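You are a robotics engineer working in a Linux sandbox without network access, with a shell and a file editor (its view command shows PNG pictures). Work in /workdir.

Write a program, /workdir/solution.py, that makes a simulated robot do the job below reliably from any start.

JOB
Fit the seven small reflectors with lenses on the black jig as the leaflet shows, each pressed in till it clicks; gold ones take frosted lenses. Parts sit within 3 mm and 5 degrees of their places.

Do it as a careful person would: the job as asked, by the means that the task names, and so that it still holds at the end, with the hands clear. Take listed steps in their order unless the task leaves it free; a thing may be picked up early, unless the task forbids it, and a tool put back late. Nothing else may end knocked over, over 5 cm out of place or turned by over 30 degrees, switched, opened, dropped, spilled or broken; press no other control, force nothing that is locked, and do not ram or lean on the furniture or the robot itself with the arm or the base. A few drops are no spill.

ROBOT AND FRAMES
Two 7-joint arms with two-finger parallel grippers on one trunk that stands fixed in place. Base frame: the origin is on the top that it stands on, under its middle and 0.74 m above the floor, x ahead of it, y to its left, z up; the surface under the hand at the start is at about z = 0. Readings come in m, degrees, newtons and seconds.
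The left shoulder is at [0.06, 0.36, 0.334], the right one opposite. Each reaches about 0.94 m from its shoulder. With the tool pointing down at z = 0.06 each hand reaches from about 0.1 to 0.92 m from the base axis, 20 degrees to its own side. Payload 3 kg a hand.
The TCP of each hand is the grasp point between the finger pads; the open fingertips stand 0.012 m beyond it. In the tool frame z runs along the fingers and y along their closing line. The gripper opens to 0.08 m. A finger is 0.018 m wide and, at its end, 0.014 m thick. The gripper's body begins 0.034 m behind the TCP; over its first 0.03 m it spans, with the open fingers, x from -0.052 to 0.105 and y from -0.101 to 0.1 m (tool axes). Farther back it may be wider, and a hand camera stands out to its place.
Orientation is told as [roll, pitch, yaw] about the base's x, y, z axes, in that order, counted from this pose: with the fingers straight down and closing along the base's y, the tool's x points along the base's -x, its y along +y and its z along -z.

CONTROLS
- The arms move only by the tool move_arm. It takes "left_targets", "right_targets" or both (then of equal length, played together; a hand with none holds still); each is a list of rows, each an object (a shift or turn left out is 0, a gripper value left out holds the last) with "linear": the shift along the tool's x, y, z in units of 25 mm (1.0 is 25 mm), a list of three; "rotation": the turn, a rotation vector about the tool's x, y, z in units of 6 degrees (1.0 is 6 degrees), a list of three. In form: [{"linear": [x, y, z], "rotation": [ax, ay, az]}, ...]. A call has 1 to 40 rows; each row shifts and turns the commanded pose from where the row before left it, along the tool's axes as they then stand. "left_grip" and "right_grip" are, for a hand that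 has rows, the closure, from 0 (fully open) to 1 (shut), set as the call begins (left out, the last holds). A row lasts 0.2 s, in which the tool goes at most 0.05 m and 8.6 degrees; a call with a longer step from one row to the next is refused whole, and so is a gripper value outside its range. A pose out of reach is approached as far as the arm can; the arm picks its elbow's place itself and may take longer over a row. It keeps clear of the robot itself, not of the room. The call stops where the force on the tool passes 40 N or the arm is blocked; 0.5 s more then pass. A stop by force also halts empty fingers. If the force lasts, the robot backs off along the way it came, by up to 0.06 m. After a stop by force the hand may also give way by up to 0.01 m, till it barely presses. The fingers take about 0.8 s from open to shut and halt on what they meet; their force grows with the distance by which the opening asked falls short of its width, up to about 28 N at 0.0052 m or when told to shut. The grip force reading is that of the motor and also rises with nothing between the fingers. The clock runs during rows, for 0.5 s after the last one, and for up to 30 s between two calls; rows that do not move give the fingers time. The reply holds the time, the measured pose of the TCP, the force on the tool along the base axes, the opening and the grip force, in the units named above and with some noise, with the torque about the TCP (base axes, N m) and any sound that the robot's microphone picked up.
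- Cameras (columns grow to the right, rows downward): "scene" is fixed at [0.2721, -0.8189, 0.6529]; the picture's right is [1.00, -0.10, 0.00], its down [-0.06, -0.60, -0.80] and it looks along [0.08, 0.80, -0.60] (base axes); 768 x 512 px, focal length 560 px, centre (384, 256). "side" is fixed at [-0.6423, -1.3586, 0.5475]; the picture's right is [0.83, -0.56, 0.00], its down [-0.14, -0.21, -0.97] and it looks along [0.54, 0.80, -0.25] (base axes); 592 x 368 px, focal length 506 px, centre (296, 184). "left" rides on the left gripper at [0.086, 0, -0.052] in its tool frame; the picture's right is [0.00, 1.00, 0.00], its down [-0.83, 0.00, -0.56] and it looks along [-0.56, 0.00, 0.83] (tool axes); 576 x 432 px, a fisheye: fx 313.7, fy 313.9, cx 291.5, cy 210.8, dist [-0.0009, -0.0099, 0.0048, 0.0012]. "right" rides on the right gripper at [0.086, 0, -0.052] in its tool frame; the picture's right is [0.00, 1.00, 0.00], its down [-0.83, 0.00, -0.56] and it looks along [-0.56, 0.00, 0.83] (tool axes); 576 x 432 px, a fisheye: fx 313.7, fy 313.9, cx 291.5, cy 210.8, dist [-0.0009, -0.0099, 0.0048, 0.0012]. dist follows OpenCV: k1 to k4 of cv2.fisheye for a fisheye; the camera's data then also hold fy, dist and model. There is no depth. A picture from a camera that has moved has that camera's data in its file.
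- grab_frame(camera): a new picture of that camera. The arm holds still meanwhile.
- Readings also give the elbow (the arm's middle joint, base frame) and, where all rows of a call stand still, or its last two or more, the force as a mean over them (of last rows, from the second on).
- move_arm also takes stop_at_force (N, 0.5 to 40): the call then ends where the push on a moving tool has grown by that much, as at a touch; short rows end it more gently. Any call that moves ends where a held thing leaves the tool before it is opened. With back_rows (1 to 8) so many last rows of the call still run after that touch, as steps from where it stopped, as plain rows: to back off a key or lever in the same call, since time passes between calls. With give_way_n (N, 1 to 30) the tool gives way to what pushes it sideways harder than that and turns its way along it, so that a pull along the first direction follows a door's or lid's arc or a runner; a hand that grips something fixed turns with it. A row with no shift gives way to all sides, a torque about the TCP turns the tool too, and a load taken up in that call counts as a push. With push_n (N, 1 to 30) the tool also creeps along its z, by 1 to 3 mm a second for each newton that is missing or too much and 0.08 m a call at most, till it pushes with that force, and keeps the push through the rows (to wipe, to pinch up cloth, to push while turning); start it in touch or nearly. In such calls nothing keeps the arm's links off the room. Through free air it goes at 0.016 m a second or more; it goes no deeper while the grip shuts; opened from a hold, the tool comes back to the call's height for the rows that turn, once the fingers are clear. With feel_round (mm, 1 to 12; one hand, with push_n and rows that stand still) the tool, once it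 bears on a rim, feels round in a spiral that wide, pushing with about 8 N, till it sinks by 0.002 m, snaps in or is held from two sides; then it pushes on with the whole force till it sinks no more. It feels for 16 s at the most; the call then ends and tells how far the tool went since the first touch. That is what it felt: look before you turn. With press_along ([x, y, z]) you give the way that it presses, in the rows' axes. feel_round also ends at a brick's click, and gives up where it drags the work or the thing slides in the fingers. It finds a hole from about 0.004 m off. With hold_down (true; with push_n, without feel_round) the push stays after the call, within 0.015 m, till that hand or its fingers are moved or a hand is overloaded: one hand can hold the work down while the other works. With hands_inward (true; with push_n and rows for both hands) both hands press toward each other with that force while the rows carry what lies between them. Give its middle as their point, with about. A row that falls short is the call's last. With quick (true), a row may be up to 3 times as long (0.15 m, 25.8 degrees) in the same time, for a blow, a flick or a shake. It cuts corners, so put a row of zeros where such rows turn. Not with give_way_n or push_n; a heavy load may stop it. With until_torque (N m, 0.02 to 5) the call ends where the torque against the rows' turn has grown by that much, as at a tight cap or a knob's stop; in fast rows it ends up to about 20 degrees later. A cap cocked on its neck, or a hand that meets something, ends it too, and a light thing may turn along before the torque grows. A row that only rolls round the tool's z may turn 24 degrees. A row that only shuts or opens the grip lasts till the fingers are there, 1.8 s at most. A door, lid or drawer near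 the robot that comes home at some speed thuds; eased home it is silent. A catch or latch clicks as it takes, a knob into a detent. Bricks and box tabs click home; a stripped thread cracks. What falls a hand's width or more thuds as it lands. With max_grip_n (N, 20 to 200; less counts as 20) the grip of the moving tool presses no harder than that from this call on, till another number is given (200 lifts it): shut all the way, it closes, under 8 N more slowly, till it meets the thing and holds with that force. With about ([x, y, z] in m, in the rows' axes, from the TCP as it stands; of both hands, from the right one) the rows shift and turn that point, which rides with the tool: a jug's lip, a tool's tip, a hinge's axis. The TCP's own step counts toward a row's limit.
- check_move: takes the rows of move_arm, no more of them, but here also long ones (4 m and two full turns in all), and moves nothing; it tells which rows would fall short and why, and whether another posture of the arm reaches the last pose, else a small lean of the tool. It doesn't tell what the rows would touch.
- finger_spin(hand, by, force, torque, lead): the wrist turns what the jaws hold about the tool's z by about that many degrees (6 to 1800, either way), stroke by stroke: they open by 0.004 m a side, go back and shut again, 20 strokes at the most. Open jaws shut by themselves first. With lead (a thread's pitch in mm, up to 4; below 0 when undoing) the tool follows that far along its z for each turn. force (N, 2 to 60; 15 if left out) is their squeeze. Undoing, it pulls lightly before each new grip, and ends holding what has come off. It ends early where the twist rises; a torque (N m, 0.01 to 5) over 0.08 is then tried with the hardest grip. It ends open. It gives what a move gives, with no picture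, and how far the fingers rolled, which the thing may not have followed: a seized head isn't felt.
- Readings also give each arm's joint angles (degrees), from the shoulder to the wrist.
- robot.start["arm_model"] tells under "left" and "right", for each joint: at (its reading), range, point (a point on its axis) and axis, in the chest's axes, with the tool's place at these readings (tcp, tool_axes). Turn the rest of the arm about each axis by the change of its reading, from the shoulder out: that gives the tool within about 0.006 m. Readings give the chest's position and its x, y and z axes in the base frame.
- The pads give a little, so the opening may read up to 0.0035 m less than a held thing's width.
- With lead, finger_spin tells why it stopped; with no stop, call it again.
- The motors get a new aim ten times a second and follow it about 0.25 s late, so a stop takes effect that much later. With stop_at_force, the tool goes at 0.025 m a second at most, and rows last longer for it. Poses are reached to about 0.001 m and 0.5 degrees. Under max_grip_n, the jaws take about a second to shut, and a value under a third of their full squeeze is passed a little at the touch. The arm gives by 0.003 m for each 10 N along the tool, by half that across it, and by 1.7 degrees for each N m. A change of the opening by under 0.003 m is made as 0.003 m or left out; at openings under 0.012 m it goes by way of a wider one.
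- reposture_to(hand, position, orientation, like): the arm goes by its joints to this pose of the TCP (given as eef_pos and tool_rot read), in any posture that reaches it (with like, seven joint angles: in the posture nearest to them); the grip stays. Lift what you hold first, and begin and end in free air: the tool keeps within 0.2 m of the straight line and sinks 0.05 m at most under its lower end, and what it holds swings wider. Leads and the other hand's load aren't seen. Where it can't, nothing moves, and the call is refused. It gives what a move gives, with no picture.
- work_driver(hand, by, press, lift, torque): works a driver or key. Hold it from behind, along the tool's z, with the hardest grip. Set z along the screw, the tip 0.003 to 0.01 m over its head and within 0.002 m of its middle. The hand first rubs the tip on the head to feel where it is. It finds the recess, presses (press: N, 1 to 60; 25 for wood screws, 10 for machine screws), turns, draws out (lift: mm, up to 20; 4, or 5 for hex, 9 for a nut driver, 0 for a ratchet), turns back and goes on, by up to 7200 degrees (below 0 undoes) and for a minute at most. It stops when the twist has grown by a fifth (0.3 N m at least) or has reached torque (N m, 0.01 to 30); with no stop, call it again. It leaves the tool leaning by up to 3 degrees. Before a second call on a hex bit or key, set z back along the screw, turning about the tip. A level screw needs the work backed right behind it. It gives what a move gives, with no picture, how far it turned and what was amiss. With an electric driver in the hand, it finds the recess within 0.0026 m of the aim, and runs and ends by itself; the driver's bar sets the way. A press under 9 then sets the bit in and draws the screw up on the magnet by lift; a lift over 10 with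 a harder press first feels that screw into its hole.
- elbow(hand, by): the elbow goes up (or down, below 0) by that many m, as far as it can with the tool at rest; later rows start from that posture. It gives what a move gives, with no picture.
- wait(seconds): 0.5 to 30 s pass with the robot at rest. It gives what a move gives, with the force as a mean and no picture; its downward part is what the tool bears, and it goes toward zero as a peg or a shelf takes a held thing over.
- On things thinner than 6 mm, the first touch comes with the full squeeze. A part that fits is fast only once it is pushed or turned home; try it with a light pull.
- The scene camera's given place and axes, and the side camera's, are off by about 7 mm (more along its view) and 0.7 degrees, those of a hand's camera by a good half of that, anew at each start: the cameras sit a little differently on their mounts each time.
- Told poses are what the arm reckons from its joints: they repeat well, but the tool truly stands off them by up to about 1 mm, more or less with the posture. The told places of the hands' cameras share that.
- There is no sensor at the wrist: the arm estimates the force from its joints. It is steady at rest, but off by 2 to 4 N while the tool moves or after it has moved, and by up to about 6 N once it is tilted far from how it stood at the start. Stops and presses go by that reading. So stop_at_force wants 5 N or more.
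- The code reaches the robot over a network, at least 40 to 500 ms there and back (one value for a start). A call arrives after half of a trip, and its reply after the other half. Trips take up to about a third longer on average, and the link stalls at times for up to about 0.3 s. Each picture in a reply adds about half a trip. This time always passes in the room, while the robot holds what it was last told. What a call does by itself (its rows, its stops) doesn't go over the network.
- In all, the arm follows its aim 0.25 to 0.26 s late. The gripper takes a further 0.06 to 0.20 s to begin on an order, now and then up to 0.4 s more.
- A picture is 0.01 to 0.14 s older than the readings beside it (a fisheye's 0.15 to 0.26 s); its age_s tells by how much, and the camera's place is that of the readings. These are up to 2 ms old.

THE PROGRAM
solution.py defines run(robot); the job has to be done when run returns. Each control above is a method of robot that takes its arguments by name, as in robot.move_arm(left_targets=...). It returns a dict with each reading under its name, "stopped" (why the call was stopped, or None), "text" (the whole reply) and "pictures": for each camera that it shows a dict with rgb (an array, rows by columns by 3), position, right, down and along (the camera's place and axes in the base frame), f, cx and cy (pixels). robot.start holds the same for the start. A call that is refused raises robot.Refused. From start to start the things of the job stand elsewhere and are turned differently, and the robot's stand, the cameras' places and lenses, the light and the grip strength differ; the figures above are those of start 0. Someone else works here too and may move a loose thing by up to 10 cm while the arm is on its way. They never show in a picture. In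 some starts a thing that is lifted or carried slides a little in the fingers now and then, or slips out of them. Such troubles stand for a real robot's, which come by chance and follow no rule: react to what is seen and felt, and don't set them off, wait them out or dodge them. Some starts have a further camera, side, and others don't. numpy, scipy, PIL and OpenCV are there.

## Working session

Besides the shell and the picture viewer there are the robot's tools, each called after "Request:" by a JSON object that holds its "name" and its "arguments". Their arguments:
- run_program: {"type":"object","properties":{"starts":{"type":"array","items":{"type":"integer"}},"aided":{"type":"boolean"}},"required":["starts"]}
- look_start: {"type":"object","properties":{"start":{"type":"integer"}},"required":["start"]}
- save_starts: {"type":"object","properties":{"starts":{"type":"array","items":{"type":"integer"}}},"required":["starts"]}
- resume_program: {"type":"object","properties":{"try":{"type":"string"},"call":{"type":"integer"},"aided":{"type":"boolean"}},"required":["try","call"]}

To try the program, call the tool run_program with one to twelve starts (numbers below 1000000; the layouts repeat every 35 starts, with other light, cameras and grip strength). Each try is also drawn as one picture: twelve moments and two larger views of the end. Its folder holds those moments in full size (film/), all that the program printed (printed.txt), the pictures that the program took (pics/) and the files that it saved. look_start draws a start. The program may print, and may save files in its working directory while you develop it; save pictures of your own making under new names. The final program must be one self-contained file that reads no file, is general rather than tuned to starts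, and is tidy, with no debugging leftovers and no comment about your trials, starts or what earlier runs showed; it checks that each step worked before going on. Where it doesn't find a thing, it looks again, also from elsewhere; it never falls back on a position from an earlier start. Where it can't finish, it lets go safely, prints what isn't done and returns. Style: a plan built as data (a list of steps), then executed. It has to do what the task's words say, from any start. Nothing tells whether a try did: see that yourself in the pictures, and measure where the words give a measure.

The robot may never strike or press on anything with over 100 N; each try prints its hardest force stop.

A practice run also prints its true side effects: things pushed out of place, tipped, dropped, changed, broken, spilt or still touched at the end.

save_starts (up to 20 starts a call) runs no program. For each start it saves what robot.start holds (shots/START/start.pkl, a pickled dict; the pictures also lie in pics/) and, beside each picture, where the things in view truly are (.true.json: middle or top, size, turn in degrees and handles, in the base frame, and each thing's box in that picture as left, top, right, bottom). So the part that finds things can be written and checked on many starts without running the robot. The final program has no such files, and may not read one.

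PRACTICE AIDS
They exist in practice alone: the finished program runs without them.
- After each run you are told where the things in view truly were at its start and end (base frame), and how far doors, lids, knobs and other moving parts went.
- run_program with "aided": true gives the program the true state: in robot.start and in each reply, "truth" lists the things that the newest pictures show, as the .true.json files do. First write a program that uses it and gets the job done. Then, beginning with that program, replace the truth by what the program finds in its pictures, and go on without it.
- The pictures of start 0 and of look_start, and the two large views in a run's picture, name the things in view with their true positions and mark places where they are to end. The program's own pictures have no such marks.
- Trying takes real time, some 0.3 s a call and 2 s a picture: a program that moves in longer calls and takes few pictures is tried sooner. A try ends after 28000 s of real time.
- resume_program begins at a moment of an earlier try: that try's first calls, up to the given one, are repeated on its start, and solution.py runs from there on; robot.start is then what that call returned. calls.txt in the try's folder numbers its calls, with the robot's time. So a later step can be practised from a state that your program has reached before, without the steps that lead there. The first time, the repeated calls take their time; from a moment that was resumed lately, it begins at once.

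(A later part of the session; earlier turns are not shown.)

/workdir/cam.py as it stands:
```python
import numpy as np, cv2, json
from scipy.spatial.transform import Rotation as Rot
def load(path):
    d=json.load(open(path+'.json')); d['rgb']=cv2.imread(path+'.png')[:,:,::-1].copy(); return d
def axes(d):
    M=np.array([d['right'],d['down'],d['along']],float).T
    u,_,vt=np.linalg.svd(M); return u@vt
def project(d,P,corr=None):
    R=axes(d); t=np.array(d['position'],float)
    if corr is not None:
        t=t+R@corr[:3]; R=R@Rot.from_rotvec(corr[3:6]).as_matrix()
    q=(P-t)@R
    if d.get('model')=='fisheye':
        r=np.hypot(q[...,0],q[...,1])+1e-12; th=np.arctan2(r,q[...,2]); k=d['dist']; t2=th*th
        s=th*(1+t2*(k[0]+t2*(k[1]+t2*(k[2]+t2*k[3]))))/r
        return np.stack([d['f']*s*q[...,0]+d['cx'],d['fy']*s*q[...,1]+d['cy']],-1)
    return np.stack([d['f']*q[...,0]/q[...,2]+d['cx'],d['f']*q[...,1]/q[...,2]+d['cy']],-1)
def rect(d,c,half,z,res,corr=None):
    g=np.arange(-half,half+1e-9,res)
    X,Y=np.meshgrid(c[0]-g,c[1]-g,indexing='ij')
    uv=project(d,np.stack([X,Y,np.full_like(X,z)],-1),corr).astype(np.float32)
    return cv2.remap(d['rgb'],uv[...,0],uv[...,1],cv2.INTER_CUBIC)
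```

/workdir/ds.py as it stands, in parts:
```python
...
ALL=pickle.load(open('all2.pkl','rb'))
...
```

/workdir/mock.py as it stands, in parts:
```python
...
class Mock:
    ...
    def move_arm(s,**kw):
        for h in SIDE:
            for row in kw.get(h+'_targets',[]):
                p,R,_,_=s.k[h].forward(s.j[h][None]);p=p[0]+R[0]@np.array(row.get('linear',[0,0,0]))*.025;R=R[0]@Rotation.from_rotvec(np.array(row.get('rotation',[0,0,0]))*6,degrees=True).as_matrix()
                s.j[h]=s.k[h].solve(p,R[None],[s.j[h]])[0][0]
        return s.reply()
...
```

```bash
cd /workdir && cat parts.py dbg.py inj.py
```

```text
# ---------------------------------------------------------------- the parts

class Shape(NamedTuple):
    name: str
    hand: str
    edges: np.ndarray  # Circles that show: radius, height (mm); weights for brightening outward, for any edge.
    least_score: float
    spacing: float  # The least distance between two of them.
    profile: tuple  # Heights over the foot, and the radius at each.
    tip_height: float  # Of the fingertips over the foot, in the grip.
    width: float
    opening: float
    squeeze: float
    hover: float
    seat_height: float  # Of the foot over the jig, laid in but not pressed.
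    seat_yaws: range
    stand_off: float

    @property
    def height(self):
        return self.profile[0][-1]

    @property
    def radius(self):
        return self.profile[1][0]


LENS = Shape(
    name="lens", hand="left",
    edges=np.array([(27.5, 7.5, -1, 0), (25.8, 7.5, .4, 0), (25.3, 2.3, -.6, 0), (24.1, 1.8, .4, 0), (27.6, 0, -.5, 0)]),
    least_score=0.23, spacing=0.012,
    profile=((0, 0.008), (0.0275, 0.0275)), tip_height=0.0013, width=0.054, opening=0.068, squeeze=20,
    hover=0.058, seat_height=0, seat_yaws=range(-180, 180, 90), stand_off=0)
REFLECTOR = Shape(
    name="reflector", hand="right",
    edges=np.array([(8.9, 33.7, .5, 1), (10.7, 33.7, -.5, 0), (22.3, 3, .6, 0), (24.9, 2.5, -.3, .6)]),
    least_score=0.28, spacing=0.025,
    profile=((0, 0.012, 0.026, 0.034), (0.025, 0.021, 0.011, 0.01)), tip_height=0.0268, width=0.02, opening=0.08,
    squeeze=200, hover=0.1, seat_height=0.0034, seat_yaws=range(-180, 180, 15), stand_off=0.045)
IN_LENS = REFLECTOR._replace(least_score=0.25, edges=np.array([
    (8.8, 33.3, .3, 1), (8.8, 27.3, -.3, .3), (10.8, 26.3, .4, 0), (22.2, 5.5, .5, 0), (27.6, 4.5, -.5, 0)]))
BARE_RING = LENS._replace(edges=np.array([(26.2, 0, 1, 0), (27.8, 0, -1, 0)]))
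SHAPES = {"frosted": LENS, "clear": LENS, "gold": REFLECTOR, "silver": REFLECTOR}
CIRCLE = np.array([[np.cos(angle), np.sin(angle), 0] for angle in np.radians(np.arange(0, 360, 7.5))])


def slopes(colours, sigma, reach, floor):
    """The brightness gradient along columns and rows, as a share of the strongest edge nearby."""
    down, right = np.gradient(blur(np.log(colours[..., 1] + 20), sigma))
    strongest = cv2.dilate(right ** 2 + down ** 2, np.ones((reach, reach)))
    return np.dstack([right, down]) / np.sqrt(strongest + floor ** 2)[..., None]


class Sight(View):
    """A hand camera's picture, in which parts are found by their circular edges.

    A pose is a part's foot (the middle of its underside) and its turns about x and y.
    """

    def __init__(self, picture, mount, jig):
        super().__init__(picture, mount)
        self.jig = jig
        self.coarse, self.fine = slopes(self.rgb, 1.4, 11, 0.008), slopes(self.rgb, 0.7, 9, 0.012)

    def responses(self, field, shape, poses):
        """What each of the shape's circles adds to its likeness at each pose; a perfect match sums to one."""
        circles = np.array([CIRCLE * radius + [0, 0, height] for radius, height in shape.edges[:, :2] / 1000])
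        turns = Rotation.from_rotvec(np.c_[poses[:, 3:], np.zeros(len(poses))]).as_matrix()
        pixels = self.project(poses[:, None, None, :3] + circles @ turns.transpose(0, 2, 1)[:, None]).astype(np.float32)
        tangent = np.roll(pixels, 1, 2) - np.roll(pixels, -1, 2)
        tangent /= np.linalg.norm(tangent, axis=-1, keepdims=True) + 1e-9
        slope = cv2.remap(field, pixels.reshape(len(poses), -1, 2), None, cv2.INTER_LINEAR).reshape(pixels.shape)
        outward = slope[..., 0] * tangent[..., 1] - slope[..., 1] * tangent[..., 0]
        across = abs(outward) - abs((slope * tangent).sum(-1))
        weights = shape.edges[:, 2:] / abs(shape.edges[:, 2:]).sum()
        return outward.mean(2) * weights[:, 0] + across.mean(2) * weights[:, 1]

    def fit(self, shape, foot, ground=None):
        """The part that fits best near a place: level at that height, or in any pose above a ground that is given."""
        pose = np.r_[foot, 0, 0]
        spread, count = ([0.002, 0.002, 0, 0, 0], 80) if ground is None else ([0.002, 0.002, 0.003, 0.12, 0.12], 240)
        for field, rounds, share in ((self.coarse, 3, 1), (self.fine, 7, 0.5)):
            scatter = np.diag(np.square(spread) * share ** 2)
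            for _ in range(rounds):
                poses = RANDOM.multivariate_normal(pose, scatter, count)
                if ground is not None:
                    poses[:, 2] = np.maximum(poses[:, 2], ground + shape.radius * np.sin(np.hypot(*poses[:, 3:].T)))
                best = poses[np.argsort(-self.responses(field, shape, poses).sum(1))[:count // 8]]
                pose, scatter = best.mean(0), 0.7 * np.cov(best.T) + 0.2 * scatter
        return Part(self, shape, pose)

    def rests(self, shape, foot):
        """The heights at which a part's foot can rest there, and how it then looks; the likeliest first."""
        if (abs(turned(foot[:2] - self.jig[:2], -self.jig[3])) > PLATE).any():
            return (TRAY_FLOOR, shape), (0, shape)
        return ((JIG_TOP + 0.003, IN_LENS),) * (shape is REFLECTOR) + ((JIG_TOP, shape),)

    def measure(self, shape, foot):
        """The part that shows near this place, taken as lying flat unless it plainly does not; or None."""
        middle, rests = self.project(foot + [0, 0, shape.height / 2]), self.rests(shape, foot)
        likeliest, ground = rests[0][0], rests[-1][0]
        flat = max((self.fit(looks, point(self.on_plane(middle, z + shape.height / 2), z)) for z, looks in rests),
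                   key=lambda part: part.score + 0.03 * (part.foot[2] > likeliest - 0.001))
        free = self.fit(shape, flat.foot + [0, 0, 0.003], ground)
        better = free.real and free.score > flat.score + 0.04
        apart = free.tilt > 6 or free.foot[2] > likeliest + 0.004 or free.distance(flat.foot) > 0.004
        part = free if better and apart else flat
        if (flat.real or better) and not (shape is LENS and self.only_a_ring(part)):
            return part
        return None

    def only_a_ring(self, lens):
        """Whether this is rather the ring printed on an empty seat."""
        seat = point(min(seat_places(self.jig), key=lens.distance), JIG_TOP)
        return lens.distance(seat) < 0.015 and lens.score < min(0.34, self.fit(BARE_RING, seat).score - 0.1)

    def spot(self, shape, centre, half):
        """All the parts of this shape that show within half of the centre."""
        peaks = []
        for level in (TRAY_FLOOR, JIG_TOP + 0.003):
            votes = 0
            for radius, height, rising, any_edge in shape.edges:
                grid, colours, seen = self.from_above(centre[:2], half + 0.03, level + height / 1000, 0.001)
                slope = slopes(colours, 0.8, 7, 0.012) @ [1, 1j] * seen
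                ring = ring_kernel(radius, 0.6)
                inward = np.exp(1j * np.arctan2(*(len(ring) // 2 - np.indices(ring.shape))))
                votes += rising * fftconvolve(slope, ring / inward, "same").real
                votes += any_edge * fftconvolve(slope ** 2 / (abs(slope) + 1e-9), ring / inward ** 2, "same").real
            votes = votes / abs(shape.edges[:, 2:]).sum() * (abs(grid - centre[:2]).max(-1) < half)
            best = (votes == cv2.dilate(votes, np.ones((25, 25)))) & (votes > 0.13)
            peaks += [(vote, point(place, level)) for vote, place in zip(votes[best], grid[best])]
        parts = []
        for _, foot in sorted(peaks, key=lambda peak: -peak[0])[:30]:
            if self.unhidden(shape, foot) and not any(other.overlaps(foot) for other in parts):
                part = self.measure(shape, foot)
                if part and not any(other.overlaps(part.foot) for other in parts):
                    parts.append(part)
        return parts

    def unhidden(self, shape, foot):
        """Whether a part there lies inside the picture and clear of the open fingers."""
        pixels = self.project(np.r_[foot + shape.radius * CIRCLE, foot + 0.01 * CIRCLE + [0, 0, shape.height]])
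        aside, down = ((pixels - self.centre) / self.focal).T
        return np.mean(self.shows(pixels) & ((down < 0.25) | ((abs(aside) < 0.27) & (down < 0.6)))) > 0.9

    def colours(self, points):
        pixels = self.project(points)
        return np.stack([self.sample(channel, pixels) for channel in np.moveaxis(self.rgb, -1, 0)], -1)

    def roughness(self, points):
        """The share of each row of points that lies on edges."""
        edges = np.linalg.norm(np.gradient(blur(np.log(self.rgb + 20), 1), axis=(0, 1)), axis=(0, 3)) > 0.05
        return self.sample(edges.astype(float), self.project(points)).mean(-1)


class Part:
    def __init__(self, sight, shape, pose):
        self.sight, self.seat = sight, None
        self.foot, self.tilt = pose[:3], np.degrees(np.hypot(*pose[3:]))
        responses = sight.responses(sight.fine, shape, pose[None])[0]
        self.score = responses.sum()
        self.first=responses[0]
        self.real = self.score > shape.least_score and responses[0] > 0.04
        self.kind = self.lens_kind() if shape.name == LENS.name else self.reflector_kind()
        self.shape = SHAPES[self.kind]

    @property
    def lies_low(self):
        """Whether it lies flat on a tray or the table."""
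        return self.tilt < 4 and self.foot[2] < 0.007

    def sits(self, kind, seat):
        return self.kind == kind and self.distance(seat) < 0.003 and self.tilt < 4 and self.foot[2] < seat[2] + 0.002

    def distance(self, place):
        return np.linalg.norm(self.foot[:2] - place[:2])

    def overlaps(self, place):
        """Whether a part of this shape at that place would have to be this very one."""
        return self.distance(place) < self.shape.spacing

    def colours(self, *circles):
        return self.sight.colours(np.concatenate([self.foot + radius * CIRCLE + [0, 0, z] for radius, z in circles]))

    def lens_kind(self):
        """A frosted lens is whiter than its ground all over; a clear one only where it glares."""
        inside = self.colours(*[(radius, 0.002) for radius in (0.006, 0.011, 0.016, 0.021)]).min(1)
        outside = self.colours((0.031, 0), (0.033, 0)).min(1)
        self.white=np.percentile(inside, 10) / (np.percentile(outside, 25) + 40)
        return "frosted" if np.percentile(inside, 10) > 1.1 * np.percentile(outside, 25) + 44 else "clear"

    def reflector_kind(self):
        _, green, blue = self.colours((0.014, 0.021), (0.017, 0.017), (0.02, 0.013)).T + 10
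        self.white=np.median(blue / green)
        return "gold" if np.median(blue / green) < 0.75 else "silver"

    def clutter(self, yaws):
        """A cost for rims and the like where the fingers come down beside a lens."""
        pads = [[x, side * y] for x in np.linspace(-0.013, 0.013, 12) for y in np.linspace(0.034, 0.051, 10) for side in (-1, 1)]
        points = np.array([point(turned(pads, yaw).T, 0.004) for yaw in np.radians(yaws)])
        return 5 * self.sight.roughness(self.foot + points) if self.shape is LENS else 0

import time,pickle,sys
np.set_printoptions(linewidth=200,suppress=True,precision=4)
LOG=[];PK=open('log.pkl','wb');TXT=open('log.txt','w')
def log(*a): print(*a,file=TXT,flush=True)
def caller():
    f=sys._getframe(2);names=[]
    while f and len(names)<7: names.append(f.f_code.co_name);f=f.f_back
    return '<'.join([n for n in names if n not in('note','_note','look','_look','<listcomp>','run','<module>','show','move','glide','<genexpr>','_swing','_run_code')][:2])
def show(arm,tag):
    x=arm.cell.reading;h=arm.hand
    log(NCALL[0],tag,'t',x['clock'],x[h+'_eef_pos'],x[h+'_tool_rot'],'F',x[h+'_contact_force'],'op',x[h+'_opening'],x[h+'_grip_force'],'STOP '+x['stopped'][28:70] if x['stopped'] else '',x.get('heard') or '','J',np.round(x[h+'_joint angles']).astype(int))
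NCALL=[0]
_n=Arm.note
def _note(self,reply,aim):
    NCALL[0]+=1;r=_n(self,reply,aim);show(self,caller());return r
Arm.note=_note
def _look(self):
    self.note(self.robot.wait(seconds=0.5),self.aim);NCALL[0]+=1
    r=self.robot.grab_frame(camera=self.hand)
    v=Sight(r['pictures'][self.hand],self.mount,self.jig);v.truth=r.get('truth');v.index=len(LOG)
    g=self.cell.grasp
    LOG.append(dict(tag=caller(),hand=self.hand,truth=v.truth,mount=self.mount,jig=self.jig,place=self.place,axes=self.axes,opening=self.read('opening'),clock=self.cell.reading['clock'],position=v.picture['position'],held=g and self.place+self.axes@g.foot))
    log('LOOK',len(LOG)-1,LOG[-1]['tag'])
    if g and v.truth:
        c=[(np.array(t['centre'])-[0,0,g.part.shape.profile[0][-1]/2]-LOG[-1]['held'],t['tilt']) for t in v.truth if 'small' in t['name'] and g.part.shape.name in t['name']]
        if c: d,t=min(c,key=lambda c:np.linalg.norm(c[0]));log('HELD',np.round(d*1000,1),t)
    pickle.dump(LOG[-1],PK);PK.flush()
    return v
Arm.look=_look
_s=Arm.swing
def _swing(self,*a):
    try: return _s(self,*a)
    except self.robot.Refused as e:
        log('REFUSED',e,np.round(self.joints),np.round(a[0]));raise
Arm.swing=_swing
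def report(cell,*a):
    print('TROUBLE',NCALL[0],*a);log('TROUBLE',*a)

FR=np.random.default_rng()
DROPS={'lens':set(FR.choice(8,3,replace=False)),'reflector':set(FR.choice(8,2,replace=False))}
COUNT=Counter()
_carry=Cell.carry
def _drop(self,arm,foot):
    name=self.grasp.part.shape.name
    if foot[2]>0.01:
        COUNT[name]+=1
        if COUNT[name]-1 in DROPS[name]:
            share=FR.uniform(0.15,1)
            place=point(arm.place+share*(foot-arm.place),self.hover(self.grasp.part.shape))
            try:
                arm.travel([place],orientations([self.grasp.lean],range(-180,180,15))[1])
            except Trouble: pass
            arm.set_opening(0.08)
            arm.look()
            raise Trouble('injected drop at %s'%np.round(arm.place-point(arm.jig,0),3))
    return _carry(self,arm,foot)
Cell.carry=_drop
```

```bash
cd /workdir && ls runs | tail -12; for r in runs/027_*; do echo $r; grep -n "STOP" $r/log.txt | cut -c1-230 | head -8; done
```

```text
026_start54
026_start55
026_start56
026_start57
026_start58
026_start59
027_start58
027_start60
027_start61
027_start62
027_start63
027_start64
runs/027_start58
108:100 lower<set_down t 165.7 [0.305, -0.1511, 0.0244] [-0.1, -0.1, 0.2] F [-0.6, 0.3, 1.4] op 0.0539 19.7 STOP ): the force on the tool changed by as muc  J [ 86  37 -20 120  26  27  46]
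134:122 lower<set_down t 196.0 [0.3046, -0.0706, 0.0275] [0.1, 10.0, -89.8] F [-0.1, -1.0, 0.6] op 0.0536 19.7 STOP ): the force on the tool changed by as muc  J [ 74  29 -12 130   2  30 -28]
160:144 lower<set_down t 225.3 [0.3039, 0.0085, 0.028] [0.1, 30.0, -90.1] F [0.3, -0.5, 2.0] op 0.0531 20.2 STOP ): the force on the tool changed by as muc  J [ 75  29 -14 131 -10  48 -21]
187:167 lower<set_down t 256.1 [0.376, -0.1107, 0.0287] [0.0, 30.0, 179.8] F [-1.3, -0.7, -0.3] op 0.0538 19.5 STOP ): the force on the tool changed by as muc  J [ 71  35 -14 123 -67  19 -56]
213:189 lower<set_down t 286.5 [0.2355, -0.1114, 0.0286] [0.2, 30.0, -179.8] F [-1.0, 1.0, 1.1] op 0.0538 19.5 STOP ): the force on the tool changed by as muc  J [ 71  28   2 131 -72  31 -40]
247:219 lower<take t 332.0 [0.3165, 0.0763, 0.0242] [-0.1, 0.0, 30.1] F [-0.7, -0.5, 1.9] op 0.0675 0.1 STOP : the force on the tool changed by as much  J [105  30 -43 150  70  21  28]
280:248 lower<set_down t 380.2 [0.3747, -0.0327, 0.0292] [0.0, 29.9, -89.9] F [1.1, -0.9, 0.7] op 0.0536 19.7 STOP ): the force on the tool changed by as muc  J [ 74  37 -18 116  -6  54 -28]
296:262 lower<take t 403.5 [0.3184, 0.0771, 0.0254] [-0.2, 10.1, 45.0] F [-1.7, 0.5, 1.6] op 0.0675 0.0 STOP : the force on the tool changed by as much  J [ 93  25 -38 149  74  26  32]
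runs/027_start60
66:62 lower<set_down t 110.1 [0.354, -0.1008, 0.0252] [0.0, -0.2, 0.1] F [2.0, -0.3, 2.6] op 0.0539 18.2 STOP ): the force on the tool changed by as muc  J [ 93  39 -32 123  42  29  29]
92:84 lower<set_down t 141.7 [0.3547, -0.0188, 0.0247] [0.2, -0.2, -90.0] F [1.7, 0.0, 2.3] op 0.0539 18.2 STOP ): the force on the tool changed by as muc  J [ 84  30 -25 137  39  20 -66]
156:140 lower<set_down t 227.0 [0.3551, 0.0595, 0.0256] [-0.1, 0.0, 90.0] F [-0.6, -1.0, 3.7] op 0.0539 18.5 STOP ): the force on the tool changed by as muc  J [101  33 -44 144  65  25  89]
205:182 lower<set_down t 291.7 [0.4254, -0.0611, 0.0252] [0.0, 0.2, 0.0] F [0.5, 0.7, 2.5] op 0.0539 18.3 STOP ): the force on the tool changed by as muc  J [ 79  38 -28 121  37  29  24]
232:205 lower<set_down t 323.5 [0.2847, -0.0612, 0.0284] [-0.1, 29.9, -0.2] F [1.3, -0.7, 3.0] op 0.0536 17.3 STOP ): the force on the tool changed by as muc  J [ 79  33 -23 124  48  54  18]
259:228 lower<set_down t 354.5 [0.4254, 0.0189, 0.0283] [0.1, 29.9, 90.1] F [0.6, -1.6, 2.3] op 0.0531 18.8 STOP ): the force on the tool changed by as muc  J [ 69  30 -25 133 100  32  44]
282:248 lower<take t 389.8 [0.3064, 0.1391, 0.0242] [-0.2, 0.0, 89.9] F [1.1, -0.8, 3.9] op 0.0676 0.0 STOP : the force on the tool changed by as much  J [107  28 -46 157  80  20  74]
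294:259 lower<take t 409.7 [0.3055, 0.1324, 0.0258] [0.1, 9.8, -45.1] F [-0.1, -0.8, 2.6] op 0.0696 0.1 STOP : the force on the tool passed its limit a  J [ 93  22 -39 156  43  22 -32]
runs/027_start61
67:63 lower<set_down t 112.9 [0.3541, -0.1009, 0.0266] [0.0, 9.9, -0.1] F [-2.1, 1.3, 1.8] op 0.0537 18.6 STOP ): the force on the tool changed by as muc  J [ 55  33   1 121  14  32  43]
115:105 lower<set_down t 179.0 [0.3523, -0.0208, 0.0399] [-0.1, -0.2, -90.0] F [-1.4, 1.3, 2.8] op 0.0561 19.5 STOP : the force on the tool changed by as much  J [ 87  28 -29 137  38  22 -65]
149:134 lower<take t 233.9 [0.3488, 0.0904, 0.0346] [0.1, -0.1, 90.0] F [-2.3, 1.2, 2.3] op 0.068 0.0 STOP : the force on the tool changed by as much  J [108  33 -51 148  69  27  84]
171:154 lower<take t 271.9 [0.3585, 0.0871, 0.035] [-0.8, 0.2, 29.8] F [-2.9, 2.6, 3.6] op 0.0677 0.1 STOP : the force on the tool changed by as much  J [ 85  24 -32 149  53  16  33]
217:197 lower<take t 345.9 [0.3518, -0.0252, 0.0297] [0.2, 0.2, 45.0] F [-4.0, 1.9, 0.5] op 0.068 0.0 STOP : the force on the tool changed by as much  J [ 91  32 -32 135  44  24  66]
251:228 lower<set_down t 395.1 [0.355, 0.0588, 0.04] [0.2, 9.8, -89.9] F [-2.2, 2.8, 2.4] op 0.0541 17.9 STOP : the force on the tool changed by as much  J [ 52  19  -6 146 -13  23 -31]
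255:230 lower<set_down t 400.2 [0.3554, 0.0589, 0.0368] [0.1, 9.6, -89.9] F [-1.8, 1.4, 2.5] op 0.0541 18.4 STOP ): the force on the tool changed by as muc  J [ 52  20  -5 146 -13  22 -31]
273:248 lower<take t 434.0 [0.3539, 0.0475, 0.0358] [-0.2, 9.9, -74.8] F [-2.1, 0.2, 2.3] op 0.068 0.0 STOP : the force on the tool changed by as much  J [ 91  27 -37 142  28  28 -46]
runs/027_start62
67:63 lower<set_down t 105.4 [0.3548, -0.1002, 0.0259] [0.1, 10.0, -0.2] F [-1.8, -1.1, 2.8] op 0.0537 20.4 STOP ): the force on the tool changed by as muc  J [ 91  40 -34 118  48  43  22]
93:85 lower<set_down t 136.6 [0.3554, -0.0194, 0.0261] [-0.1, 9.8, -90.0] F [-1.2, -1.4, 1.9] op 0.0532 20.7 STOP ): the force on the tool changed by as muc  J [ 63  27  -9 134  -3  27 -32]
161:144 lower<set_down t 231.2 [0.3536, 0.0589, 0.0299] [-0.3, 0.2, -90.2] F [0.0, -1.7, 1.2] op 0.0532 20.7 STOP : the force on the tool changed by as much  J [ 94  28 -38 145  56  21 -85]
168:149 lower<set_down t 238.6 [0.3518, 0.1313, 0.0177] [-0.2, 0.1, -90.1] F [-0.1, 0.0, 2.4] op 0.0532 20.9 STOP : the force on the tool changed by as much  J [  95   30  -42  151   73   20 -105]
180:161 lower<take t 259.2 [0.3546, 0.1325, 0.0254] [-0.2, 10.0, -29.9] F [1.0, 0.6, 2.6] op 0.067 0.0 STOP : the force on the tool changed by as much  J [ 83  24 -37 150  43  27 -24]
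192:172 lower<take t 279.4 [0.3527, 0.1333, 0.0242] [0.1, 0.0, 30.0] F [-0.5, -0.7, 1.1] op 0.0678 0.0 STOP : the force on the tool changed by as much  J [101  31 -47 151  74  23  15]
204:183 lower<take t 298.8 [0.3535, 0.1319, 0.0253] [-0.2, 10.1, -59.9] F [-2.4, -1.8, 3.4] op 0.068 0.0 STOP : the force on the tool changed by as much  J [ 75  22 -29 152  24  21 -36]
229:205 lower<set_down t 332.2 [0.4252, -0.06, 0.0272] [-0.2, 20.2, -0.4] F [-0.8, 0.1, 1.6] op 0.0532 20.5 STOP ): the force on the tool changed by as muc  J [ 56  38 -11 111  29  49  24]
runs/027_start63
72:68 lower<take t 114.9 [0.3699, 0.0827, 0.0298] [0.1, -0.1, 74.9] F [-0.7, 0.1, 1.2] op 0.068 0.3 STOP : the force on the tool changed by as much  J [ 97  31 -44 145  63  24  72]
85:79 lower<set_down t 127.9 [0.357, -0.1, 0.0318] [0.1, -0.1, 0.1] F [1.0, -0.4, -0.3] op 0.0536 20.6 STOP : the force on the tool changed by as much  J [ 94  38 -33 123  42  30  29]
92:84 lower<set_down t 136.4 [0.3867, 0.2276, 0.0199] [0.0, -0.1, -0.2] F [0.7, 2.3, 0.8] op 0.0536 20.7 STOP : the force on the tool changed by as much  J [ 85  30 -46 153  79  22 -34]
117:107 lower<set_down t 170.4 [0.3549, -0.0996, 0.0253] [0.0, 0.1, 0.0] F [1.4, 1.2, 0.2] op 0.0532 16.1 STOP ): the force on the tool changed by as muc  J [ 95  40 -34 123  45  31  27]
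143:129 lower<set_down t 199.7 [0.3547, -0.0204, 0.0253] [0.0, -0.2, -89.8] F [0.3, -0.9, 1.4] op 0.054 17.0 STOP ): the force on the tool changed by as muc  J [ 83  30 -25 136  38  20 -66]
214:191 lower<set_down t 293.0 [0.3557, 0.0598, 0.0273] [-0.1, 20.0, 89.8] F [0.9, 2.0, -1.9] op 0.0536 21.0 STOP ): the force on the tool changed by as muc  J [ 85  26 -33 144 100  25  49]
242:215 lower<set_down t 324.0 [0.4244, -0.0602, 0.0248] [0.1, 0.0, 0.1] F [-0.7, -0.3, 1.0] op 0.0532 16.8 STOP ): the force on the tool changed by as muc  J [ 59  34  -9 124  12  24  41]
268:237 lower<set_down t 352.9 [0.285, -0.0601, 0.0281] [-0.1, 19.9, -0.3] F [-1.0, -0.3, -0.2] op 0.0536 20.8 STOP ): the force on the tool changed by as muc  J [ 59  28   0 131  30  36  32]
runs/027_start64
67:63 lower<set_down t 109.9 [0.3555, -0.101, 0.025] [-0.1, 0.0, -90.1] F [-1.0, 0.1, 1.2] op 0.054 17.8 STOP ): the force on the tool changed by as muc  J [ 74  34 -14 125  20  24 -47]
112:102 lower<set_down t 170.5 [0.3547, -0.0212, 0.0246] [0.0, -0.1, -89.9] F [-0.3, 0.5, 0.6] op 0.054 18.0 STOP ): the force on the tool changed by as muc  J [ 82  30 -24 136  37  20 -64]
138:124 lower<set_down t 202.7 [0.3546, 0.0608, 0.0267] [0.1, 10.1, -89.9] F [-1.2, 0.1, 1.0] op 0.0536 18.0 STOP ): the force on the tool changed by as muc  J [ 67  23 -18 146   1  21 -41]
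194:174 lower<take t 291.4 [0.3395, 0.1397, 0.0243] [-0.2, 0.1, 44.9] F [-0.6, -0.1, 0.0] op 0.0672 0.1 STOP : the force on the tool changed by as much  J [ 96  27 -42 154  73  18  30]
206:185 lower<take t 312.1 [0.3365, 0.1353, 0.0271] [-0.2, 35.2, 0.1] F [-1.1, -0.5, 0.6] op 0.0672 0.0 STOP : the force on the tool changed by as much  J [ 78  32 -43 138  48  62  -5]
218:196 lower<take t 332.5 [0.3348, 0.1344, 0.0242] [0.1, 0.1, -60.2] F [-0.3, 1.0, 1.3] op 0.0672 0.1 STOP : the force on the tool changed by as much  J [105  31 -49 153  78  24 -76]
238:213 lower<take t 362.6 [0.336, 0.1334, 0.0299] [-0.1, -0.1, -15.0] F [-1.8, -0.4, 2.0] op 0.0676 0.1 STOP : the force on the tool changed by as much  J [104  29 -49 154  75  22 -29]
266:238 lower<set_down t 401.9 [0.2852, -0.0587, 0.0281] [0.1, 10.1, -90.0] F [-0.1, -0.7, 2.1] op 0.0536 18.1 STOP : the force on the tool changed by as much  J [ 94  30 -28 133  20  30 -40]
```

```bash
cd /workdir && for r in runs/027_*; do echo $r; grep -n "passed its limit" $r/log.txt | cut -c1-200 | head -6; done; sed -n 60,70p runs/025_start4*/log.txt 2>/dev/null | head -0; grep -n "set_opening<take" runs/026_start55/log.txt | tail -7 | cut -c1-200
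```

```text
runs/027_start58
448:398 set_opening<take t 613.5 [0.3401, -0.2005, 0.0466] [0.1, 9.9, -30.0] F [-0.5, 3.1, 1.6] op 0.0266 1.5 STOP ): the force on the tool passed its limit   J [ 99  22 -59 159  67  30   6]
runs/027_start60
294:259 lower<take t 409.7 [0.3055, 0.1324, 0.0258] [0.1, 9.8, -45.1] F [-0.1, -0.8, 2.6] op 0.0696 0.1 STOP : the force on the tool passed its limit a  J [ 93  22 -39 156  43  22 -32]
runs/027_start61
runs/027_start62
runs/027_start63
366:323 set_opening<take t 471.6 [0.3436, -0.0582, 0.0582] [0.3, -0.1, 0.1] F [1.2, -0.8, 2.0] op 0.0192 43.2 STOP ): the force on the tool passed its limit   J [100  22 -44 149  48  21  12]
416:371 set_opening<take t 548.3 [0.334, -0.0555, 0.0547] [-0.3, -0.1, -0.1] F [0.6, -0.9, 0.2] op 0.0264 0.0 STOP ): the force on the tool passed its limit   J [102  23 -44 150  49  20  13]
462:415 set_opening<take t 617.9 [0.3204, -0.0535, 0.0592] [0.1, -0.3, 60.0] F [0.7, -0.9, 1.6] op 0.0192 43.3 STOP ): the force on the tool passed its limit   J [108  22 -48 151  52  21 -48]
490:442 set_opening<take t 661.6 [0.3153, -0.06, 0.0581] [0.5, -0.1, 60.0] F [-1.0, 0.0, 3.6] op 0.0196 43.5 STOP ): the force on the tool passed its limit   J [108  21 -48 152  52  21 -48]
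545:494 lower<set_down t 747.5 [0.3161, -0.0564, 0.0585] [0.1, -0.2, 59.9] F [0.3, -1.7, 1.2] op 0.0196 42.8 STOP d): the force on the tool passed its limit  J [108  22 -48 152  52  20 -47]
615:562 set_opening<take t 859.5 [0.3147, -0.0514, 0.0579] [0.1, 0.0, 60.0] F [1.2, -1.2, 0.7] op 0.0192 43.1 STOP ): the force on the tool passed its limit   J [108  22 -48 151  52  21 -47]
runs/027_start64
235:212 set_opening<take t 383.6 [0.2656, -0.2566, 0.0456] [0.2, 30.0, 15.2] F [2.6, -1.4, 1.6] op 0.0194 40.3   J [ 96  19 -62 163  36  45 -18]
264:238 set_opening<take t 427.0 [0.3106, -0.3226, 0.045] [0.0, 30.0, 0.0] F [-0.1, -0.7, 2.7] op 0.0198 41.3   J [ 76  22 -60 159  36  47 -20]
291:262 set_opening<take t 468.5 [0.27, -0.391, 0.046] [0.1, 35.0, -0.1] F [0.2, -0.3, 1.4] op 0.0196 41.8   J [ 64  20 -60 164  24  46 -23]
317:285 set_opening<take t 507.7 [0.347, -0.2522, 0.0448] [-0.1, 20.2, 14.8] F [0.5, 0.2, 1.0] op 0.0193 41.8   J [ 81  20 -52 156  34  37 -19]
343:308 set_opening<take t 547.2 [0.3921, -0.3182, 0.0434] [0.2, 9.9, -30.0] F [0.4, -1.1, 3.4] op 0.0198 41.3   J [ 69  21 -53 156  56  29  -7]
372:334 set_opening<take t 591.8 [0.2289, -0.3264, 0.0449] [-0.1, 40.0, -0.2] F [1.3, -0.3, 3.4] op 0.0198 40.9   J [ 80  20 -61 166  34  52 -19]
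397:356 set_opening<take t 631.1 [0.3545, -0.3872, 0.0452] [0.0, 19.9, 30.1] F [2.1, 0.7, 3.9] op 0.0194 41.0   J [ 79  30 -64 160  41  34 -56]
```

```bash
cd /workdir && head -c 2500 runs/027_start63/calls.txt; echo; grep -n "N" runs/027_start63/printed.txt | head -5 | cut -c1-200; ls runs/027_start63 | head -20
```

```text
1 1.6 s move_arm
2 2.6 s move_arm
3 5.5 s reposture_to
4 8.2 s reposture_to
5 9.2 s move_arm
6 11.4 s move_arm
7 14.1 s reposture_to
8 16.8 s reposture_to
9 18.7 s reposture_to
10 19.8 s wait
11 19.9 s grab_frame
12 22.8 s reposture_to
13 23.8 s wait
14 23.9 s grab_frame
15 27.1 s reposture_to
16 28.2 s wait
17 28.3 s grab_frame
18 32.4 s reposture_to
19 33.5 s wait
20 33.5 s grab_frame
21 35.8 s reposture_to
22 36.9 s wait
23 36.9 s grab_frame
24 38.1 s move_arm
25 42.3 s reposture_to
26 45.9 s reposture_to
27 47.8 s reposture_to
28 48.9 s wait
29 49.0 s grab_frame
30 52.0 s reposture_to
31 53.1 s wait
32 53.1 s grab_frame
33 55.8 s reposture_to
34 56.9 s wait
35 57.0 s grab_frame
36 61.2 s reposture_to
37 62.3 s wait
38 62.3 s grab_frame
39 64.7 s reposture_to
40 65.8 s wait
41 65.8 s grab_frame
42 67.0 s move_arm
43 72.9 s reposture_to
44 74.0 s wait
45 74.0 s grab_frame
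46 80.3 s reposture_to
47 81.4 s wait
48 81.4 s grab_frame
49 84.1 s move_arm
50 85.3 s move_arm
51 87.3 s move_arm
52 88.8 s move_arm
53 89.6 s move_arm
54 90.8 s move_arm
55 93.0 s reposture_to
56 94.9 s move_arm
57 96.0 s wait
58 96.0 s grab_frame
59 96.9 s move_arm
60 99.7 s reposture_to
61 100.8 s wait
62 100.9 s grab_frame
63 108.4 s reposture_to
64 109.5 s wait
65 109.5 s grab_frame
66 111.7 s move_arm
67 112.7 s move_arm
68 114.9 s move_arm
69 116.7 s move_arm
70 117.5 s move_arm
71 118.5 s move_arm
72 121.0 s reposture_to
73 121.8 s move_arm
74 122.9 s move_arm
75 124.0 s wait
76 124.0 s grab_frame
77 125.0 s move_arm
78 125.7 s move_arm
79 127.9 s move_arm
80 129.1 s move_arm
81 132.0 s reposture_to
82 132.8 s move_arm
83 134.0 s move_arm
84 136.4 s move_arm
85 137.3 s move_arm
86 138.5 s move_arm
87 139.5 s move_arm
88 142.2 s reposture_to
89 143.2 s wait
90 143.3 s grab_frame
91 150.2 s reposture_to
92 151.3 s wait
93 151.4 s grab_frame
94 153.8 s move_arm
95 154.9 s move_arm
96 156.9 s move_arm
97 158.7 s move_arm
98 159.5 s move_arm
99 160.6 s move_arm
100 163.1 s reposture_to
101 163.9 s move_arm
102 164.9 s move_arm
103 165.9 s wait
104 166.0 s grab_frame
105 166.9 s move_arm
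106 167.7 s move_arm
107 170.4 s move_arm
108 171.8 s move_arm
109 173.0 s move_arm
110 174.0 s move_arm
111 175.1 s wait
112 175.1 s grab_frame
113 178.7 s reposture_to
114 179.8 s wait
115 179.9 s grab_frame
116 181.8 s move_arm
117 183.0 s move_arm
118 185.0 s move_arm
119 186.8 s move_arm
120 187.5 s move_arm
121 188.7 s move_arm
122 191.6 s reposture_to
123 193.2 s move_arm
124 194.2 s move_arm
11:Not done: fit gold 0, as the reflector may hang askew in the fingers.
18:Not done: fit gold 1, as the reflector may hang askew in the fingers.
25:Not done: fit gold 2, as the reflector may hang askew in the fingers.
calls.txt
film
film.png
log.pkl
log.txt
pics
printed.txt
solution.py
```

```bash
cd /workdir && cp solution.py bak/solution_inj027.py && sed -n 305,309p runs/026_start55/calls.txt && cat > solution.py <<'EOF'
import numpy as np
from scipy.spatial.transform import Rotation
DOWN = np.diag([-1.0, 1.0, -1.0])
def run(robot):
    r=robot.start
    A=Rotation.from_euler("xyz", r['right_tool_rot'], degrees=True).as_matrix() @ DOWN
    def show(t,r): print(t,r['right_eef_pos'],r['right_contact_force'],r['right_opening'],r['right_grip_force'],r['stopped'])
    def shift(d):
        r=robot.move_arm(right_targets=[{'linear':(A.T@np.array(d)/0.025).tolist()},{}]);show('shift',r)
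    def op(o,**k):
        r=robot.move_arm(right_targets=[{}],right_grip=1-o/0.08,**k);show('op %.3f'%o,r)
    show('start',r)
    shift([0,0,-0.007])
    for o in (0.04,0.036,0.032,0.028,0.024): op(o)
    op(0,max_grip_n=200)
    op(0.08)
    r=robot.wait(seconds=1);show('w',r)
EOF
```

```text
305 540.6 s grab_frame
306 543.0 s move_arm
307 545.4 s move_arm
308 547.2 s move_arm
309 548.3 s move_arm
```

Request:
{"name": "resume_program", "arguments": {"try": "026_start55", "call": 307}}

```text
start 55: the program ran to its end; ended at 561 s after 9 calls; force stops 0; side effects: none; picture: runs/028_start55/film.png
truly, at the start (base frame, m): small clear lens middle [0.244, 0.343, 0.008], turned -76.0 degrees; small clear lens middle [0.3, 0.287, 0.008], turned -76.0 degrees; small frosted lens middle [0.323, 0.364, 0.008], turned -76.0 degrees; small frosted lens middle [0.38, 0.307, 0.008], turned -76.0 degrees; small frosted lens middle [0.357, 0.232, 0.008], turned -76.0 degrees; small clear lens middle [0.22, 0.268, 0.008], turned -76.0 degrees; small clear lens middle [0.277, 0.21, 0.008], turned -76.0 degrees; small silver reflector middle [0.348, -0.253, 0.021], turned -87.0 degrees; small silver reflector middle [0.229, -0.327, 0.021], turned -87.0 degrees; small gold reflector middle [0.266, -0.257, 0.021], turned -87.0 degrees; small gold reflector middle [0.311, -0.323, 0.021], turned -87.0 degrees; small gold reflector middle [0.271, -0.392, 0.021], turned -87.0 degrees; small silver reflector middle [0.393, -0.318, 0.021], turned -87.0 degrees; small silver reflector middle [0.354, -0.387, 0.021], turned -87.0 degrees; lens fitting leaflet middle [0.619, -0.008, 0.133], turned -87.0 degrees; dark green tray middle [0.301, 0.287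, 0.006], turned -76.0 degrees
truly, at the end (base frame, m): small clear lens middle [0.285, 0.02, 0.016], turned -149.0 degrees; small clear lens middle [0.425, 0.019, 0.016], turned -166.0 degrees; small frosted lens middle [0.354, 0.059, 0.016], turned 149.0 degrees; small frosted lens middle [0.355, -0.02, 0.016], turned 179.0 degrees; small frosted lens middle [0.355, -0.1, 0.016], turned -150.0 degrees; small clear lens middle [0.285, -0.06, 0.016], turned 104.0 degrees; small clear lens middle [0.426, -0.06, 0.016], turned -16.0 degrees; small silver reflector middle [0.285, 0.02, 0.031], turned -117.0 degrees; small silver reflector middle [0.229, -0.327, 0.021], turned -87.0 degrees; small gold reflector middle [0.354, 0.059, 0.031], turned -149.0 degrees; small gold reflector middle [0.355, -0.02, 0.031], turned -87.0 degrees; small gold reflector middle [0.355, -0.1, 0.031], turned -87.0 degrees; small silver reflector middle [0.391, -0.317, 0.021], turned -89.0 degrees; small silver reflector middle [0.354, -0.387, 0.021], turned -87.0 degrees; maroon tray middle [0.31, -0.323, 0.006], turned -87.0 degrees; lens fitting leaflet middle [0.619, -0.008, 0.133], turned -87.0 degrees
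start [0.3918, -0.3181, 0.0433] [0.2, -1.2, 3.2] 0.0799 0.1 None
shift [0.3924, -0.3182, 0.0367] [1.2, -1.5, 1.6] 0.0799 0.0 None
op 0.040 [0.3924, -0.3182, 0.0367] [1.2, -1.5, 1.6] 0.04 0.1 None
op 0.036 [0.3924, -0.3182, 0.0367] [1.2, -1.5, 1.7] 0.036 0.1 None
op 0.032 [0.3923, -0.3182, 0.0366] [1.2, -1.5, 1.7] 0.032 0.0 None
op 0.028 [0.3931, -0.3187, 0.039] [0.8, -1.8, 9.1] 0.0256 4.2 None
op 0.024 [0.3942, -0.3198, 0.0417] [1.1, -2.4, 8.9] 0.0209 3.0 stopped in row 1 (right hand): the held thing left the tool; the commanded pose is now the measured one
op 0.000 [0.3943, -0.3192, 0.0417] [1.9, 0.8, 10.7] 0.02 40.6 None
op 0.080 [0.394, -0.3193, 0.0417] [0.9, -0.1, 2.9] 0.0796 0.0 None
w [0.394, -0.3193, 0.0417] [0.9, 0.0, 2.9] 0.0796 0.1 None
```

```bash
cd /workdir && sed -i 's/for o in (0.04,0.036,0.032,0.028,0.024): op(o)/for o in (): op(o)/' solution.py
```

```text
(no output)
```

Request:
{"name": "resume_program", "arguments": {"try": "026_start55", "call": 307}}

```text
start 55: the program ran to its end; ended at 553 s after 4 calls; force stops 1, the hardest at 52 N; side effects: none; picture: runs/029_start55/film.png
truly, at the start (base frame, m): small clear lens middle [0.244, 0.343, 0.008], turned -76.0 degrees; small clear lens middle [0.3, 0.287, 0.008], turned -76.0 degrees; small frosted lens middle [0.323, 0.364, 0.008], turned -76.0 degrees; small frosted lens middle [0.38, 0.307, 0.008], turned -76.0 degrees; small frosted lens middle [0.357, 0.232, 0.008], turned -76.0 degrees; small clear lens middle [0.22, 0.268, 0.008], turned -76.0 degrees; small clear lens middle [0.277, 0.21, 0.008], turned -76.0 degrees; small silver reflector middle [0.348, -0.253, 0.021], turned -87.0 degrees; small silver reflector middle [0.229, -0.327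, 0.021], turned -87.0 degrees; small gold reflector middle [0.266, -0.257, 0.021], turned -87.0 degrees; small gold reflector middle [0.311, -0.323, 0.021], turned -87.0 degrees; small gold reflector middle [0.271, -0.392, 0.021], turned -87.0 degrees; small silver reflector middle [0.393, -0.318, 0.021], turned -87.0 degrees; small silver reflector middle [0.354, -0.387, 0.021], turned -87.0 degrees; lens fitting leaflet middle [0.619, -0.008, 0.133], turned -87.0 degrees; dark green tray middle [0.301, 0.287, 0.006], turned -76.0 degrees
truly, at the end (base frame, m): small clear lens middle [0.285, 0.02, 0.016], turned -149.0 degrees; small clear lens middle [0.425, 0.019, 0.016], turned -166.0 degrees; small frosted lens middle [0.354, 0.059, 0.016], turned 149.0 degrees; small frosted lens middle [0.355, -0.02, 0.016], turned 179.0 degrees; small frosted lens middle [0.355, -0.1, 0.016], turned -150.0 degrees; small clear lens middle [0.285, -0.06, 0.016], turned 104.0 degrees; small clear lens middle [0.426, -0.06, 0.016], turned -16.0 degrees; small silver reflector middle [0.285, 0.02, 0.031], turned -117.0 degrees; small silver reflector middle [0.229, -0.327, 0.021], turned -87.0 degrees; small gold reflector middle [0.354, 0.059, 0.031], turned -149.0 degrees; small gold reflector middle [0.355, -0.02, 0.031], turned -87.0 degrees; small gold reflector middle [0.355, -0.1, 0.031], turned -87.0 degrees; small silver reflector middle [0.391, -0.318, 0.021], turned -87.0 degrees; small silver reflector middle [0.354, -0.387, 0.021], turned -87.0 degrees; maroon tray middle [0.31, -0.323, 0.006], turned -87.0 degrees; lens fitting leaflet middle [0.619, -0.008, 0.133], turned -87.0 degrees
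start [0.3918, -0.3181, 0.0433] [0.2, -1.2, 3.2] 0.0799 0.1 None
shift [0.3924, -0.3182, 0.0367] [1.2, -1.5, 1.6] 0.0799 0.0 None
op 0.000 [0.3936, -0.319, 0.0416] [1.0, -0.6, 2.6] 0.02 41.3 stopped in row 1 (right hand): the force on the tool passed its limit at 52 N (the readings are from after the stop); the commanded pose is now the measured one
op 0.080 [0.3936, -0.319, 0.0417] [-0.2, -0.7, 1.4] 0.0799 0.1 None
w [0.3936, -0.319, 0.0417] [-0.2, -0.6, 1.4] 0.0799 0.1 None
```

```bash
cd /workdir && cat e17.py; for r in 60 62 64; do echo == $r; grep -nE "TROUBLE|LOOK.*go_to_part" runs/027_start$r/log.txt | cut -c1-120 | grep -B1 "met something beside" | head -8; done
```

```text
from ds import *
run=sys.argv[1];E={e['n']:e for e in ALL if e['run']==run};ims=[]
for a in sys.argv[2:]:
    e=E[int(a)];im=cv2.imread(e['file']+'.png');im=(255*np.clip(im/255*1.3,0,1)**0.85).astype(np.uint8)[0:330,68:508]
    cv2.putText(im,f"{a} {e['tag'][:16]}",(2,14),0,.5,(0,255,255));ims.append(im)
ims+=[ims[0]*0]*(-len(ims)%3)
cv2.imwrite('v/a.png',np.vstack([np.hstack(ims[i:i+3]) for i in range(0,len(ims),3)]))
== 60
279:LOOK 42 go_to_part<bring
283:TROUBLE ('fit', 'clear', 5) the fingers met something beside the lens
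291:LOOK 44 go_to_part<bring
295:TROUBLE ('fit', 'clear', 5) the fingers met something beside the lens
303:LOOK 46 go_to_part<bring
307:TROUBLE ('fit', 'clear', 5) the fingers met something beside the lens
== 62
177:LOOK 27 go_to_part<bring
181:TROUBLE ('fit', 'frosted', 0) the fingers met something beside the lens
189:LOOK 29 go_to_part<bring
193:TROUBLE ('fit', 'frosted', 0) the fingers met something beside the lens
201:LOOK 31 go_to_part<bring
205:TROUBLE ('fit', 'frosted', 0) the fingers met something beside the lens
== 64
191:LOOK 31 go_to_part<bring
195:TROUBLE ('fit', 'clear', 4) the fingers met something beside the lens
203:LOOK 33 go_to_part<bring
207:TROUBLE ('fit', 'clear', 4) the fingers met something beside the lens
215:LOOK 35 go_to_part<bring
219:TROUBLE ('fit', 'clear', 4) the fingers met something beside the lens
--
235:LOOK 39 go_to_part<bring
```

```bash
cd /workdir && cat ds.py && cat > e18.py <<'EOF'
from ds import *
ims=[]
for a in sys.argv[1:]:
    run,n=a.split(':');e=[e for e in ALL if e['run']==run and e['n']==int(n)][0]
    im=cv2.imread(e['file']+'.png');im=(255*np.clip(im/255*1.3,0,1)**0.85).astype(np.uint8)[0:330,68:508]
    cv2.putText(im,f"{a} {e['tag'][:16]}",(2,14),0,.5,(0,255,255));ims.append(im)
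    for t in e['truth']:
        if ('small' in t['name'] and (t.get('tilt') or 0)>2) or 'tray' in t['name']: print(a,{k:v for k,v in t.items() if k not in('box',)})
ims+=[ims[0]*0]*(-len(ims)%3)
cv2.imwrite('v/a.png',np.vstack([np.hstack(ims[i:i+3]) for i in range(0,len(ims),3)]))
EOF
python e18.py 027_start60:42 027_start60:44 027_start62:27 027_start62:29 027_start64:31 027_start64:33 | cut -c1-260
```

```text
exec(open("base.py").read()+open("parts.py").read())
import cam,pickle,sys,time,collections
from mont import mont
np.set_printoptions(linewidth=200,suppress=True,precision=3)
ALL=pickle.load(open('all2.pkl','rb'))
H={'lens':0.008,'reflector':0.034}
def getview(e): return Sight(cam.load(e['file']),e['mount'],e['jig'])
def things(e,name):
    true=np.round((e['jig'][:2]-[0.005,0])/0.01)*0.01+[0.005,0];off=np.r_[e['jig'][:2]-true,0]
    return [(t['name'].split()[1],np.array(t['centre'])-[0,0,H[name]/2]+off,t['tilt']) for t in e['truth'] if 'small' in t['name'] and name in t['name']]
def target(e,name):
    th=things(e,name)
    if not th: return None
    aim=e['place'].copy()
    if e['tag'].startswith('take'): aim=e['place']+e['axes'][:,2]*((0.0175 if name=='lens' else 0.044)-e['place'][2])/e['axes'][2,2]
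    if e['tag'].startswith('press') and name=='lens': aim=aim-0.045*np.cross(e['axes'][:,1],[0,0,1])
    t=min(th,key=lambda t:np.linalg.norm(t[1][:2]-aim[:2]))
    return t if np.linalg.norm(t[1][:2]-aim[:2])<0.02 else None
def crop(e,v,foot,circles=(),half=80,sc=2,gain=1.5):
    c=v.project(foot+[0,0,0.012]).round().astype(int)
    im=cv2.copyMakeBorder(cv2.imread(e['file']+'.png'),300,300,300,300,0)[c[1]+300-half:c[1]+300+half,c[0]+300-half:c[0]+300+half]
    im=cv2.resize((255*np.clip(im/255*gain,0,1)**0.8).astype(np.uint8),None,fx=sc,fy=sc,interpolation=cv2.INTER_CUBIC)
    for pts in circles:
        for p in (v.project(pts)-c+half+.5)*sc-.5: cv2.circle(im,tuple((p*16).round().astype(int)),12,(0,255,0),-1,cv2.LINE_AA,4)
    return im
027_start60:42 {'name': 'small clear lens', 'centre': [0.305, 0.131, 0.012], 'size': [0.055, 0.055, 0.008], 'yaw': -100.0, 'tilt': 18, 'foot_top_z': [0.0, 0.024]}
027_start60:42 {'name': 'dark green tray', 'centre': [0.321, 0.269, 0.006], 'size': [0.25, 0.27, 0.012], 'yaw': -101.0, 'tilt': 0, 'foot_top_z': [0.0, 0.012]}
027_start60:44 {'name': 'small clear lens', 'centre': [0.305, 0.131, 0.012], 'size': [0.055, 0.055, 0.008], 'yaw': -100.0, 'tilt': 18, 'foot_top_z': [0.0, 0.024]}
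027_start60:44 {'name': 'dark green tray', 'centre': [0.321, 0.269, 0.006], 'size': [0.25, 0.27, 0.012], 'yaw': -101.0, 'tilt': 0, 'foot_top_z': [0.0, 0.012]}
027_start62:27 {'name': 'dark green tray', 'centre': [0.301, 0.299, 0.006], 'size': [0.25, 0.27, 0.012], 'yaw': -81.0, 'tilt': 0, 'foot_top_z': [0.0, 0.012]}
027_start62:29 {'name': 'dark green tray', 'centre': [0.301, 0.299, 0.006], 'size': [0.25, 0.27, 0.012], 'yaw': -81.0, 'tilt': 0, 'foot_top_z': [0.0, 0.012]}
027_start64:31 {'name': 'small clear lens', 'centre': [0.335, 0.134, 0.011], 'size': [0.055, 0.055, 0.008], 'yaw': -103.0, 'tilt': 16, 'foot_top_z': [-0.002, 0.025]}
027_start64:31 {'name': 'dark green tray', 'centre': [0.334, 0.276, 0.006], 'size': [0.25, 0.27, 0.012], 'yaw': -84.0, 'tilt': 0, 'foot_top_z': [0.0, 0.012]}
027_start64:33 {'name': 'small clear lens', 'centre': [0.335, 0.134, 0.011], 'size': [0.055, 0.055, 0.008], 'yaw': -103.0, 'tilt': 16, 'foot_top_z': [-0.002, 0.025]}
027_start64:33 {'name': 'dark green tray', 'centre': [0.334, 0.276, 0.006], 'size': [0.25, 0.27, 0.012], 'yaw': -84.0, 'tilt': 0, 'foot_top_z': [0.0, 0.012]}
```

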